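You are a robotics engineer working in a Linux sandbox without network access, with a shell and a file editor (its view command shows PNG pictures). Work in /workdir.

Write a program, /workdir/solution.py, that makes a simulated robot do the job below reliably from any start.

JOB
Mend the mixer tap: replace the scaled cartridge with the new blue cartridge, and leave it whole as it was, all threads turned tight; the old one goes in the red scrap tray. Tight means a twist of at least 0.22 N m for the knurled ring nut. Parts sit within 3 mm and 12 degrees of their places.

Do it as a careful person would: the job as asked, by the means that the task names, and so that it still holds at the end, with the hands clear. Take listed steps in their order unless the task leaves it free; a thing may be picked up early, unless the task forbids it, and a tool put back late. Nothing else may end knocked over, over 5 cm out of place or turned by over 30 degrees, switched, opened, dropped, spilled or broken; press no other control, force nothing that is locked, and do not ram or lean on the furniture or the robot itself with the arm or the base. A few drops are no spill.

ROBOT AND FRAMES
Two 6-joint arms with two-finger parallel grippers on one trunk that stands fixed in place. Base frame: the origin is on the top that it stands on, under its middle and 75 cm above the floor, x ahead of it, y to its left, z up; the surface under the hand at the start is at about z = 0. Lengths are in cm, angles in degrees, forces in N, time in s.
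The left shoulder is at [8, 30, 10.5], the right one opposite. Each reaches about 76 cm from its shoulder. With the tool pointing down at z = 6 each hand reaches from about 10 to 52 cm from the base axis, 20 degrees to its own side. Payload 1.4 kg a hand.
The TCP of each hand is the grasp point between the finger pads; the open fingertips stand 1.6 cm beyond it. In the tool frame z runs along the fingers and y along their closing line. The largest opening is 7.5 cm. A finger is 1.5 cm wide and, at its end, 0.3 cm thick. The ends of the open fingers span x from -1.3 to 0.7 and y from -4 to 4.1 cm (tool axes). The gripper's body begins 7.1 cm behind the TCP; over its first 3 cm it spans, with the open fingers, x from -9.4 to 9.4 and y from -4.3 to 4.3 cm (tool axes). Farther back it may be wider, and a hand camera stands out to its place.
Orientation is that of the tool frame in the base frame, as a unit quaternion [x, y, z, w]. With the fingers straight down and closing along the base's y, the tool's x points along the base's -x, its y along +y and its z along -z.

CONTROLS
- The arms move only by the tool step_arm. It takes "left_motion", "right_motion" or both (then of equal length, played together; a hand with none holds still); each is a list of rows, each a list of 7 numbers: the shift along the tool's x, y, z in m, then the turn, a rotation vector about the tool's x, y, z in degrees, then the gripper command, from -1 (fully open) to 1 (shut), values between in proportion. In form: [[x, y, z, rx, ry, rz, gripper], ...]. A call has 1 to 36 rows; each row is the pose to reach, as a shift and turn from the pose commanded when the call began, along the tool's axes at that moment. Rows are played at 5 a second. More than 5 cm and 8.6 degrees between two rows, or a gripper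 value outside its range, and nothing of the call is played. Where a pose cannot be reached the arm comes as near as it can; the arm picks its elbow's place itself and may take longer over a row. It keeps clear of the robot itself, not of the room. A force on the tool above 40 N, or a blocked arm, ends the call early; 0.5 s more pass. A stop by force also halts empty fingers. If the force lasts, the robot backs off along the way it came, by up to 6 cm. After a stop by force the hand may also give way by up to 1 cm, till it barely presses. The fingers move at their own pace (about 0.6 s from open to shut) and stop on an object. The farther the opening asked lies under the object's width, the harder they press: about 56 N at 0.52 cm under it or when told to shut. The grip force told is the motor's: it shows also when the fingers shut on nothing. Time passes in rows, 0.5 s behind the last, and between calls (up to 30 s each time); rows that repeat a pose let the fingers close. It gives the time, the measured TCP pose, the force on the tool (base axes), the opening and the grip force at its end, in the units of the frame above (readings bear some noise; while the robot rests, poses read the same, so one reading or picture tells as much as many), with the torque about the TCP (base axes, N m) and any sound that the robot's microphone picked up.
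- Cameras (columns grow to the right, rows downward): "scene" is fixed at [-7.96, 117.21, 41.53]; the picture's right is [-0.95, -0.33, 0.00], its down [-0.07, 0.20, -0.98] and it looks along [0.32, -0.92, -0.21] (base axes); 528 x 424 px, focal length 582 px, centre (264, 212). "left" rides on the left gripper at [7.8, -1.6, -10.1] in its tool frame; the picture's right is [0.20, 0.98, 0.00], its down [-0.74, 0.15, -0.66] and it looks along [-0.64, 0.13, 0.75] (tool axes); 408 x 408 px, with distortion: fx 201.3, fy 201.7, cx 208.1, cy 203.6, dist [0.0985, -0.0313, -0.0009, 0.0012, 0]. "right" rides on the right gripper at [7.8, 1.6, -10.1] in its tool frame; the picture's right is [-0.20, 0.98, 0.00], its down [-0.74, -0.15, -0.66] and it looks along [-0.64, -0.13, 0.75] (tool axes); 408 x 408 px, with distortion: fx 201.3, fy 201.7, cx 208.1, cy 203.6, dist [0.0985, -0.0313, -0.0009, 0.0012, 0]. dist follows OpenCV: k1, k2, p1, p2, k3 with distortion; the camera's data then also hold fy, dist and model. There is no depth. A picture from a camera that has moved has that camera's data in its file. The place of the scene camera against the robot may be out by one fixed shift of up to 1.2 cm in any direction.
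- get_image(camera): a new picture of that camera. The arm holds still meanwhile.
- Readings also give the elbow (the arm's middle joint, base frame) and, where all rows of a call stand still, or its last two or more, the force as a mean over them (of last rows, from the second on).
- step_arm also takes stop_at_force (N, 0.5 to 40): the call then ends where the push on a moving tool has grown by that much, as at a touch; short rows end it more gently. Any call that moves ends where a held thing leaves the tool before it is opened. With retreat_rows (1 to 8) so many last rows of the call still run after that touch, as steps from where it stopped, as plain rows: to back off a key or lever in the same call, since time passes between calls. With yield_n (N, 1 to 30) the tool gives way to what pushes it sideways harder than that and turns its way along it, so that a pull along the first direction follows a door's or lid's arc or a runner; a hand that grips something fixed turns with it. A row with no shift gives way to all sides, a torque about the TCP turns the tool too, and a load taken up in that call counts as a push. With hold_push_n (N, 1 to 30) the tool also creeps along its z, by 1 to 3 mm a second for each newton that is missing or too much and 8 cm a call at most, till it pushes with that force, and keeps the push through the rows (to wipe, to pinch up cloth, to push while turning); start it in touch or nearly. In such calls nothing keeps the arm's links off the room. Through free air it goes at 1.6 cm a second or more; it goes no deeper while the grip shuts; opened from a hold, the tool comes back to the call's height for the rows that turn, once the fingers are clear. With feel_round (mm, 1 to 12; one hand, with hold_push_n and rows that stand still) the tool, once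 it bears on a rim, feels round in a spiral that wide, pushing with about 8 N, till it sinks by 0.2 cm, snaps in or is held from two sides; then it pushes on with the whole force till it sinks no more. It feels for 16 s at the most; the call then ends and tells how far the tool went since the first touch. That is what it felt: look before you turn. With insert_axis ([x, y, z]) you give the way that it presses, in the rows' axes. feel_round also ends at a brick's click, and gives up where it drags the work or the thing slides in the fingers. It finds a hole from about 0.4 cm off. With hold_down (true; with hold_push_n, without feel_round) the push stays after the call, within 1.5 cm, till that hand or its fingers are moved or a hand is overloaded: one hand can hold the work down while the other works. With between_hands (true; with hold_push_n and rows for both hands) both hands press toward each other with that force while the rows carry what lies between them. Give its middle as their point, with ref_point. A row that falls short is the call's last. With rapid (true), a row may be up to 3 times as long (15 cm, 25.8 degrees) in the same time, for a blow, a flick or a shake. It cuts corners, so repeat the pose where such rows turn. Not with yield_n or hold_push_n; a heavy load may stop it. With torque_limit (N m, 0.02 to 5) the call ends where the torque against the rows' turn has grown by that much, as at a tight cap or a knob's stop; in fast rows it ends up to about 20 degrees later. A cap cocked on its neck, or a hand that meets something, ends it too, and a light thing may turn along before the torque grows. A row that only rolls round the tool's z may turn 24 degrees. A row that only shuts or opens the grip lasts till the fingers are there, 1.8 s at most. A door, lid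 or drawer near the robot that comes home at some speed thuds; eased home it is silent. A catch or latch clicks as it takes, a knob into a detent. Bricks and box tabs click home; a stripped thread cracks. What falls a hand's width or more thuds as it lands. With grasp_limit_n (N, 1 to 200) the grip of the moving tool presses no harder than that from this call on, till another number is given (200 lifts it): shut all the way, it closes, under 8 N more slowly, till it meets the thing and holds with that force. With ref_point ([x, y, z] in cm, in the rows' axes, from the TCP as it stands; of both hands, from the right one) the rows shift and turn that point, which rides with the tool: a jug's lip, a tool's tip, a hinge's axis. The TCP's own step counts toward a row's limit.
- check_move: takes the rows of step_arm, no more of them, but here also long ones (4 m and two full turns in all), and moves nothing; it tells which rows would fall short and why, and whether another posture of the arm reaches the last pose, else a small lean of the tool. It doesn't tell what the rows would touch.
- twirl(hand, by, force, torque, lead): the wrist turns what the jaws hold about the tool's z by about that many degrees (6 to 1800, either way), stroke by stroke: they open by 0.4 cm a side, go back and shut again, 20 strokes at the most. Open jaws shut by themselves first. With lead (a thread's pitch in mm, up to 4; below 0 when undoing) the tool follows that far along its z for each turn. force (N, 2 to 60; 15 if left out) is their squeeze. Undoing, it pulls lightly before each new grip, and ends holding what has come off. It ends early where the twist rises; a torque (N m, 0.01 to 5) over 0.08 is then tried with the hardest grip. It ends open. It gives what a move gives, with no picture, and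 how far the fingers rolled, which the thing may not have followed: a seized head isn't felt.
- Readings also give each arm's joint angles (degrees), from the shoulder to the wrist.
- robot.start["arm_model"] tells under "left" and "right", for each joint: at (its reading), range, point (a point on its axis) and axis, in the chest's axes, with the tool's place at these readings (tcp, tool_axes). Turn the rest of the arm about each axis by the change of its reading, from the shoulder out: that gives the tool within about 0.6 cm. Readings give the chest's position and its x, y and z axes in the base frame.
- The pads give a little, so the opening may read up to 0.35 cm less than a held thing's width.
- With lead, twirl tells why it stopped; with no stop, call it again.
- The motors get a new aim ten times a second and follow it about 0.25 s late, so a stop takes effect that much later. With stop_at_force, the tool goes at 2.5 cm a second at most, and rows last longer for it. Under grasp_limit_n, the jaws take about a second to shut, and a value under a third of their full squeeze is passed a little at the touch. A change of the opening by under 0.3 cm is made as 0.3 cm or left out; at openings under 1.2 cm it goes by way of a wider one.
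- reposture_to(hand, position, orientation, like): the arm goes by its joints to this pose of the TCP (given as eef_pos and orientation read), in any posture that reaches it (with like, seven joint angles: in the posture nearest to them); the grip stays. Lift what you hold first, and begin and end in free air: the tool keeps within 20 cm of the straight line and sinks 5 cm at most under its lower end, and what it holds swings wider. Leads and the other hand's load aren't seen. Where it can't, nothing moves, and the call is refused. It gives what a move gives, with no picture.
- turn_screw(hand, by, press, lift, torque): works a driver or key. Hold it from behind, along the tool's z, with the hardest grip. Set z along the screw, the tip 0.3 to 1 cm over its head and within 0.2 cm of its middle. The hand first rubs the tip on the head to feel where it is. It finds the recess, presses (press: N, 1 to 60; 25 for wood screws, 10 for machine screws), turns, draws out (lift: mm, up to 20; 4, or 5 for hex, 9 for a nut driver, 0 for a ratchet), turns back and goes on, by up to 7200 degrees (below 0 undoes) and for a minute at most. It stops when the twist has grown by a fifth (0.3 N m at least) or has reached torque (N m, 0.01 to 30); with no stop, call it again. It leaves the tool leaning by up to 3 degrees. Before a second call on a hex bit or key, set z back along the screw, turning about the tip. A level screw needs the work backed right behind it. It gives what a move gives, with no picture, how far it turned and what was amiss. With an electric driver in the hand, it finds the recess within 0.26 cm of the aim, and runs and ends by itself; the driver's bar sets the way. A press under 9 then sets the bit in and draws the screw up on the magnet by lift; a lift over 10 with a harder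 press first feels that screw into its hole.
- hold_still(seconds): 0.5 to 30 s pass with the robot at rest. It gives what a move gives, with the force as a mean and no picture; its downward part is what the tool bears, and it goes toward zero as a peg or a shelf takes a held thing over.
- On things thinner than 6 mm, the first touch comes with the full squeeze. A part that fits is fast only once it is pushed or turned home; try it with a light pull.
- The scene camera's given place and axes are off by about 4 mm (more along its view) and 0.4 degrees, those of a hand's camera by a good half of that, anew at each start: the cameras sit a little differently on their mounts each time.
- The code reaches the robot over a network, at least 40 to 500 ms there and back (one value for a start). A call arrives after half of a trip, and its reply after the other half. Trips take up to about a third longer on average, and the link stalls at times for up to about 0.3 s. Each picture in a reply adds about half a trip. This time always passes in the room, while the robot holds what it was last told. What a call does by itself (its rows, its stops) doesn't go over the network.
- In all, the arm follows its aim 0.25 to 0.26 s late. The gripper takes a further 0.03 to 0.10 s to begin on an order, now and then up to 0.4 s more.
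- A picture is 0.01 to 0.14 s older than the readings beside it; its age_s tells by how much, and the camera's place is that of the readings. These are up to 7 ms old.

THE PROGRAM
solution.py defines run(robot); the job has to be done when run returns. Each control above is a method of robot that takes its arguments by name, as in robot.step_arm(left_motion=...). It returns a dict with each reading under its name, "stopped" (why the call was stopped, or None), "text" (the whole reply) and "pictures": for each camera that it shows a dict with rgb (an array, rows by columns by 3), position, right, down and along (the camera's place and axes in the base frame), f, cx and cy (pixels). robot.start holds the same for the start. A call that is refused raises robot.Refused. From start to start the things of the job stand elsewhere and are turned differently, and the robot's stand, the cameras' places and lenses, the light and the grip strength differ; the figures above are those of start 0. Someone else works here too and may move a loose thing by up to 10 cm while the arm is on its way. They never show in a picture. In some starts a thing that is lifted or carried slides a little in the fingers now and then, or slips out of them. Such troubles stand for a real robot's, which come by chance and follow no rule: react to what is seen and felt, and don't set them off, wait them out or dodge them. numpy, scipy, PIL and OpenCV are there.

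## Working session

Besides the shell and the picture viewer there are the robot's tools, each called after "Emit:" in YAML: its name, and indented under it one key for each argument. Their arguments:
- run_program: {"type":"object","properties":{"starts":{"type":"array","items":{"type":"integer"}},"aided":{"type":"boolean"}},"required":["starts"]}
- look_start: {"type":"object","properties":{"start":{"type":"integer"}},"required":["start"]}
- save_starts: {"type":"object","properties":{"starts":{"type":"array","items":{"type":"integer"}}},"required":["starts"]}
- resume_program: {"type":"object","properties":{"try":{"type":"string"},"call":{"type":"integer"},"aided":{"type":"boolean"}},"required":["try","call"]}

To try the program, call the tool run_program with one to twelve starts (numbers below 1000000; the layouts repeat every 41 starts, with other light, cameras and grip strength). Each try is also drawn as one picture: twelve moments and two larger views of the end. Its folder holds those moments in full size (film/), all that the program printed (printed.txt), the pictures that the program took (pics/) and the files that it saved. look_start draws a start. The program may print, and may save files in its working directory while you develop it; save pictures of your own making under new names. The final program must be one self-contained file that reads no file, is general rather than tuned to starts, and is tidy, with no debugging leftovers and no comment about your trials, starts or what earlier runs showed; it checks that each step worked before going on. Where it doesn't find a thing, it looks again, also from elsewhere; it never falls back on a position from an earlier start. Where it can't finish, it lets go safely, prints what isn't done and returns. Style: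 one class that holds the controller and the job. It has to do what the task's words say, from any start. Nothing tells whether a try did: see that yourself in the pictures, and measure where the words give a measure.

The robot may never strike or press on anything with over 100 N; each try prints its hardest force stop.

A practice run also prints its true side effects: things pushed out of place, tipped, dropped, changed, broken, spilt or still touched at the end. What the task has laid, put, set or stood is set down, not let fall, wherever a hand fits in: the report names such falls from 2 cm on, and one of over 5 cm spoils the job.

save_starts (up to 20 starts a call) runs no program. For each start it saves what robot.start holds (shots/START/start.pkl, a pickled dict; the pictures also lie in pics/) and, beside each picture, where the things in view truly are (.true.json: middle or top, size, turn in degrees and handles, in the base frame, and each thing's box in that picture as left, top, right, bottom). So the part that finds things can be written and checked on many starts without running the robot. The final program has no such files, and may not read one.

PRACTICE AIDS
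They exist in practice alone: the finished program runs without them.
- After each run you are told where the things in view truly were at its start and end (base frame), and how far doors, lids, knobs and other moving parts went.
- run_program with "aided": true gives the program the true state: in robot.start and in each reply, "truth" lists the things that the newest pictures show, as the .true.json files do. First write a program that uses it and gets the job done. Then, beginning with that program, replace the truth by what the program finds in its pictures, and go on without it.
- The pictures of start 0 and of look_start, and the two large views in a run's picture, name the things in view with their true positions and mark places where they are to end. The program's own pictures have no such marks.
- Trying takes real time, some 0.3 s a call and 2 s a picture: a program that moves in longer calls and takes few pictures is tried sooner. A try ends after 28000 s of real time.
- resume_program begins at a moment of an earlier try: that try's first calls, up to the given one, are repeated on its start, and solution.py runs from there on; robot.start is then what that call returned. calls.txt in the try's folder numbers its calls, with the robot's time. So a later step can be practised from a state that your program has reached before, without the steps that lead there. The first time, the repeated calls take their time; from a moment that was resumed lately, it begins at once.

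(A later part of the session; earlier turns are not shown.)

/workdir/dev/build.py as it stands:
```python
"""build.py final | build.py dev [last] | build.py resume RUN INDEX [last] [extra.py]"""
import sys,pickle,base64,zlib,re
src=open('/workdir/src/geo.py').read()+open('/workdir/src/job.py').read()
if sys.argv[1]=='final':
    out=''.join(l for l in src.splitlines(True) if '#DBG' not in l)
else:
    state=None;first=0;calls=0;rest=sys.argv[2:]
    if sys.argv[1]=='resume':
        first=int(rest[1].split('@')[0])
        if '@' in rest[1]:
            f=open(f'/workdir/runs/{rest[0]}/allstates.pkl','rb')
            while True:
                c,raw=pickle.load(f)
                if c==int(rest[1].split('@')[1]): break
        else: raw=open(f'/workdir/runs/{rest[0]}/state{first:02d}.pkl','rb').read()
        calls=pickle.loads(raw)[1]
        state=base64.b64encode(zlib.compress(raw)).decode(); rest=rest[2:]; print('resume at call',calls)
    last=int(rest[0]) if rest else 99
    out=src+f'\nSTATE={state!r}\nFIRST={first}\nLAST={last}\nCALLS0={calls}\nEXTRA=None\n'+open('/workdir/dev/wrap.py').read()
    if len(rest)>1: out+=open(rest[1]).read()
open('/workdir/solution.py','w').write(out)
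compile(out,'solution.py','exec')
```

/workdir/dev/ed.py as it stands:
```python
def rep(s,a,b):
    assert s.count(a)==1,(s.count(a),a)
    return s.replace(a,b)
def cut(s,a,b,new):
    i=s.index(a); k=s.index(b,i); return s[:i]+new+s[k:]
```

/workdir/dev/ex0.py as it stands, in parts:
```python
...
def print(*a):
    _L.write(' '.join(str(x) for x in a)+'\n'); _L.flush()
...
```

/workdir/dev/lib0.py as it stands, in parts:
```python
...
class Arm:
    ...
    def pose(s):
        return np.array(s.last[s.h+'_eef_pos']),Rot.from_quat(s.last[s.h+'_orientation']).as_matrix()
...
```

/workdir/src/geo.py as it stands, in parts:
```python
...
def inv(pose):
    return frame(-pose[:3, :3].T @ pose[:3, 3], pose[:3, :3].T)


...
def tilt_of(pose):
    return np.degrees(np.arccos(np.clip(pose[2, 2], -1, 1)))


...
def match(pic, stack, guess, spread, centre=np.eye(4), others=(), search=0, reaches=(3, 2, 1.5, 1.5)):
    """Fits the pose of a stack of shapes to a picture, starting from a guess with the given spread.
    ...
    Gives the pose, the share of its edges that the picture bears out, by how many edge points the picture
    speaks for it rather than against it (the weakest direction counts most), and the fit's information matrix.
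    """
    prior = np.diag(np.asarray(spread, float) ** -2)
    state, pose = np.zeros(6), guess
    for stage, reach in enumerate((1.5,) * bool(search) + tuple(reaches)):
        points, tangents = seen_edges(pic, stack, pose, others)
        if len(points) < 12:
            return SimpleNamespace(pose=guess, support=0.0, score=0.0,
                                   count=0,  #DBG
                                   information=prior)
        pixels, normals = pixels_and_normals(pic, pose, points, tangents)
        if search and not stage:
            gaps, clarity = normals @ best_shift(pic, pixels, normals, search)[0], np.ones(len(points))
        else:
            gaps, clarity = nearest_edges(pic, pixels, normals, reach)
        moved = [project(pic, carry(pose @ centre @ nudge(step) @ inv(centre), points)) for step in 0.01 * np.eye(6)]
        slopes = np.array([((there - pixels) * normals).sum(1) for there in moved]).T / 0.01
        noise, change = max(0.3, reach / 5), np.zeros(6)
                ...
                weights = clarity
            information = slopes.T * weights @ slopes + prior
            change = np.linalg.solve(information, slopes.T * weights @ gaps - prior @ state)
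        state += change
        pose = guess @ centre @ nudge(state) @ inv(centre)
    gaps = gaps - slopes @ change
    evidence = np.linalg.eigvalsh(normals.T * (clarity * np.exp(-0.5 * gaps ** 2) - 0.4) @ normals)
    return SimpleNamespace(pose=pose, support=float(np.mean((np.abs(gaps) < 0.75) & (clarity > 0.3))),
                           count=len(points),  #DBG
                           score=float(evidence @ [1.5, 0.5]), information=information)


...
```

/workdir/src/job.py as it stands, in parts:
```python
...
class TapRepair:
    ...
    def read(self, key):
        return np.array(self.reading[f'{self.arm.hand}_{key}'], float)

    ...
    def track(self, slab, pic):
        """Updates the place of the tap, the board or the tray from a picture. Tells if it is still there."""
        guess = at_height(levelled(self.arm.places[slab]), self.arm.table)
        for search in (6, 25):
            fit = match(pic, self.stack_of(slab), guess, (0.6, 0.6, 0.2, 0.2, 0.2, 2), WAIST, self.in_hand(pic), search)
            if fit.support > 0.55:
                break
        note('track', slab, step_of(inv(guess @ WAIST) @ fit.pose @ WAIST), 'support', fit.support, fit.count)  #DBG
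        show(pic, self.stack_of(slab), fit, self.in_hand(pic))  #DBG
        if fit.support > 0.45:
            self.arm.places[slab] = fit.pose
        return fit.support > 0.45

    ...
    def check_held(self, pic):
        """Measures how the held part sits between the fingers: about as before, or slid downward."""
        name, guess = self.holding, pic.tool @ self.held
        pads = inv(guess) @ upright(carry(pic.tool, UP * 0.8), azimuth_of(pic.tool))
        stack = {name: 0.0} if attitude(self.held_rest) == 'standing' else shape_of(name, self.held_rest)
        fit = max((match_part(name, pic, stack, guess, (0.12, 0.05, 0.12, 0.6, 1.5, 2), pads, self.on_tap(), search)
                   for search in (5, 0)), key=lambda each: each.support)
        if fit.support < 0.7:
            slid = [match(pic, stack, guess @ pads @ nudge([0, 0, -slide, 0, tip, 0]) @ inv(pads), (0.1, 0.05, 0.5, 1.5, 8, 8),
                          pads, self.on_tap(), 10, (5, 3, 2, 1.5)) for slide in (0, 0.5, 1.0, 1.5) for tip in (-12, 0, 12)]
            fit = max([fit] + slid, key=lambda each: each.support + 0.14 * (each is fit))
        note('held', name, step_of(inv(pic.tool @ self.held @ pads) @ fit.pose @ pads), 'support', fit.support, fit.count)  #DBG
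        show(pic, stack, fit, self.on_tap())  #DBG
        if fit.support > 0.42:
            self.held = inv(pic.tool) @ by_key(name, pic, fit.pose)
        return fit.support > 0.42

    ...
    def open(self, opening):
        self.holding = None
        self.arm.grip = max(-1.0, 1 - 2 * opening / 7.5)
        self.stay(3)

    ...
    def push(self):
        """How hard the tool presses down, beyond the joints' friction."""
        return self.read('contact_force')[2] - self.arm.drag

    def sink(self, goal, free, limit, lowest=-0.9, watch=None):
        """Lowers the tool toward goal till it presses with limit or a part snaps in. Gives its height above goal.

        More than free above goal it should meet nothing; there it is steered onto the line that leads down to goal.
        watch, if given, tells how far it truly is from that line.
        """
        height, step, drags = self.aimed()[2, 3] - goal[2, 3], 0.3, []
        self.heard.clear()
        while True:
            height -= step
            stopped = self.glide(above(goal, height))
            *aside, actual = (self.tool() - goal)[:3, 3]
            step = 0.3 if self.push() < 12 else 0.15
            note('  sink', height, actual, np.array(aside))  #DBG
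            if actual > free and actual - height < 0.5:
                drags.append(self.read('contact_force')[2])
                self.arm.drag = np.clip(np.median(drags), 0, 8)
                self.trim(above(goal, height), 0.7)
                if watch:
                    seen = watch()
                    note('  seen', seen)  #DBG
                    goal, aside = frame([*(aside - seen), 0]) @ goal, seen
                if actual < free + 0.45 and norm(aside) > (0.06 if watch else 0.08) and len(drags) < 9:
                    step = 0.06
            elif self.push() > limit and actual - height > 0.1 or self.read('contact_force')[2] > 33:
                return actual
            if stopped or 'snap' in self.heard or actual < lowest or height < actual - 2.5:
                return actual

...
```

```bash
cd /workdir && python3 - <<'E'
import sys; sys.path.insert(0,'dev')
from ed import *
s=open('src/job.py').read()
s=rep(s,'''            fit = max([fit] + slid, key=lambda each: each.support + 0.14 * (each is fit))
''','''            slid = [each for each in slid if abs(each.pose[2, 3] - guess[2, 3]) > 0.45 or tilt_of(inv(guess) @ each.pose) > 6]
            fit = max([fit] + slid, key=lambda each: each.support + 0.14 * (each is fit))
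''')
open('src/job.py','w').write(s)
E
python3 dev/build.py resume 030_start130 8
```

```text
resume at call 360
```

Emit:
resume_program:
  try: "030_start130"
  call: 360
  aided: true

```text
start 130: the program ran to its end; ended at 1071 s after 326 calls; force stops 1, the hardest at 43 N; side effects: none; picture: runs/031_start130/film.png
truly, at the start (base frame, cm): mixer tap middle [35.6, 14.4, 4.9], turned -99.0 degrees; blue cartridge middle [38.2, 38.9, 4.5], turned -69.0 degrees; red collar ring middle [37.3, 14.1, 11.2], turned -99.0 degrees; dome cover middle [37.3, 14.1, 9.6], turned -99.0 degrees; mixer lever middle [34.5, 14.5, 13.2], turned -99.0 degrees; mixer tap leaflet middle [58.3, 23.0, 13.3], turned -88.0 degrees; spare parts board middle [29.7, 42.1, 0.6], turned -69.0 degrees; red scrap tray middle [28.4, -7.2, 1.1], turned -74.0 degrees
truly, at the end (base frame, cm): mixer tap middle [35.6, 14.4, 4.9], turned -99.0 degrees; dome cover middle [37.3, 14.1, 9.6], turned -98.0 degrees; mixer lever middle [34.5, 14.5, 13.2], turned -98.0 degrees; scaled cartridge middle [27.3, -5.1, 3.8], turned -165.0 degrees; red scrap tray top [28.4, -7.2, 0.4], turned -74.0 degrees; spare parts board middle [29.7, 42.1, 0.6], turned -69.0 degrees; red scrap tray middle [28.4, -7.2, 1.1], turned -74.0 degrees; mixer tap leaflet middle [58.3, 23.0, 13.3], turned -88.0 degrees
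The tap is mended, and the old cartridge is in the tray.
```

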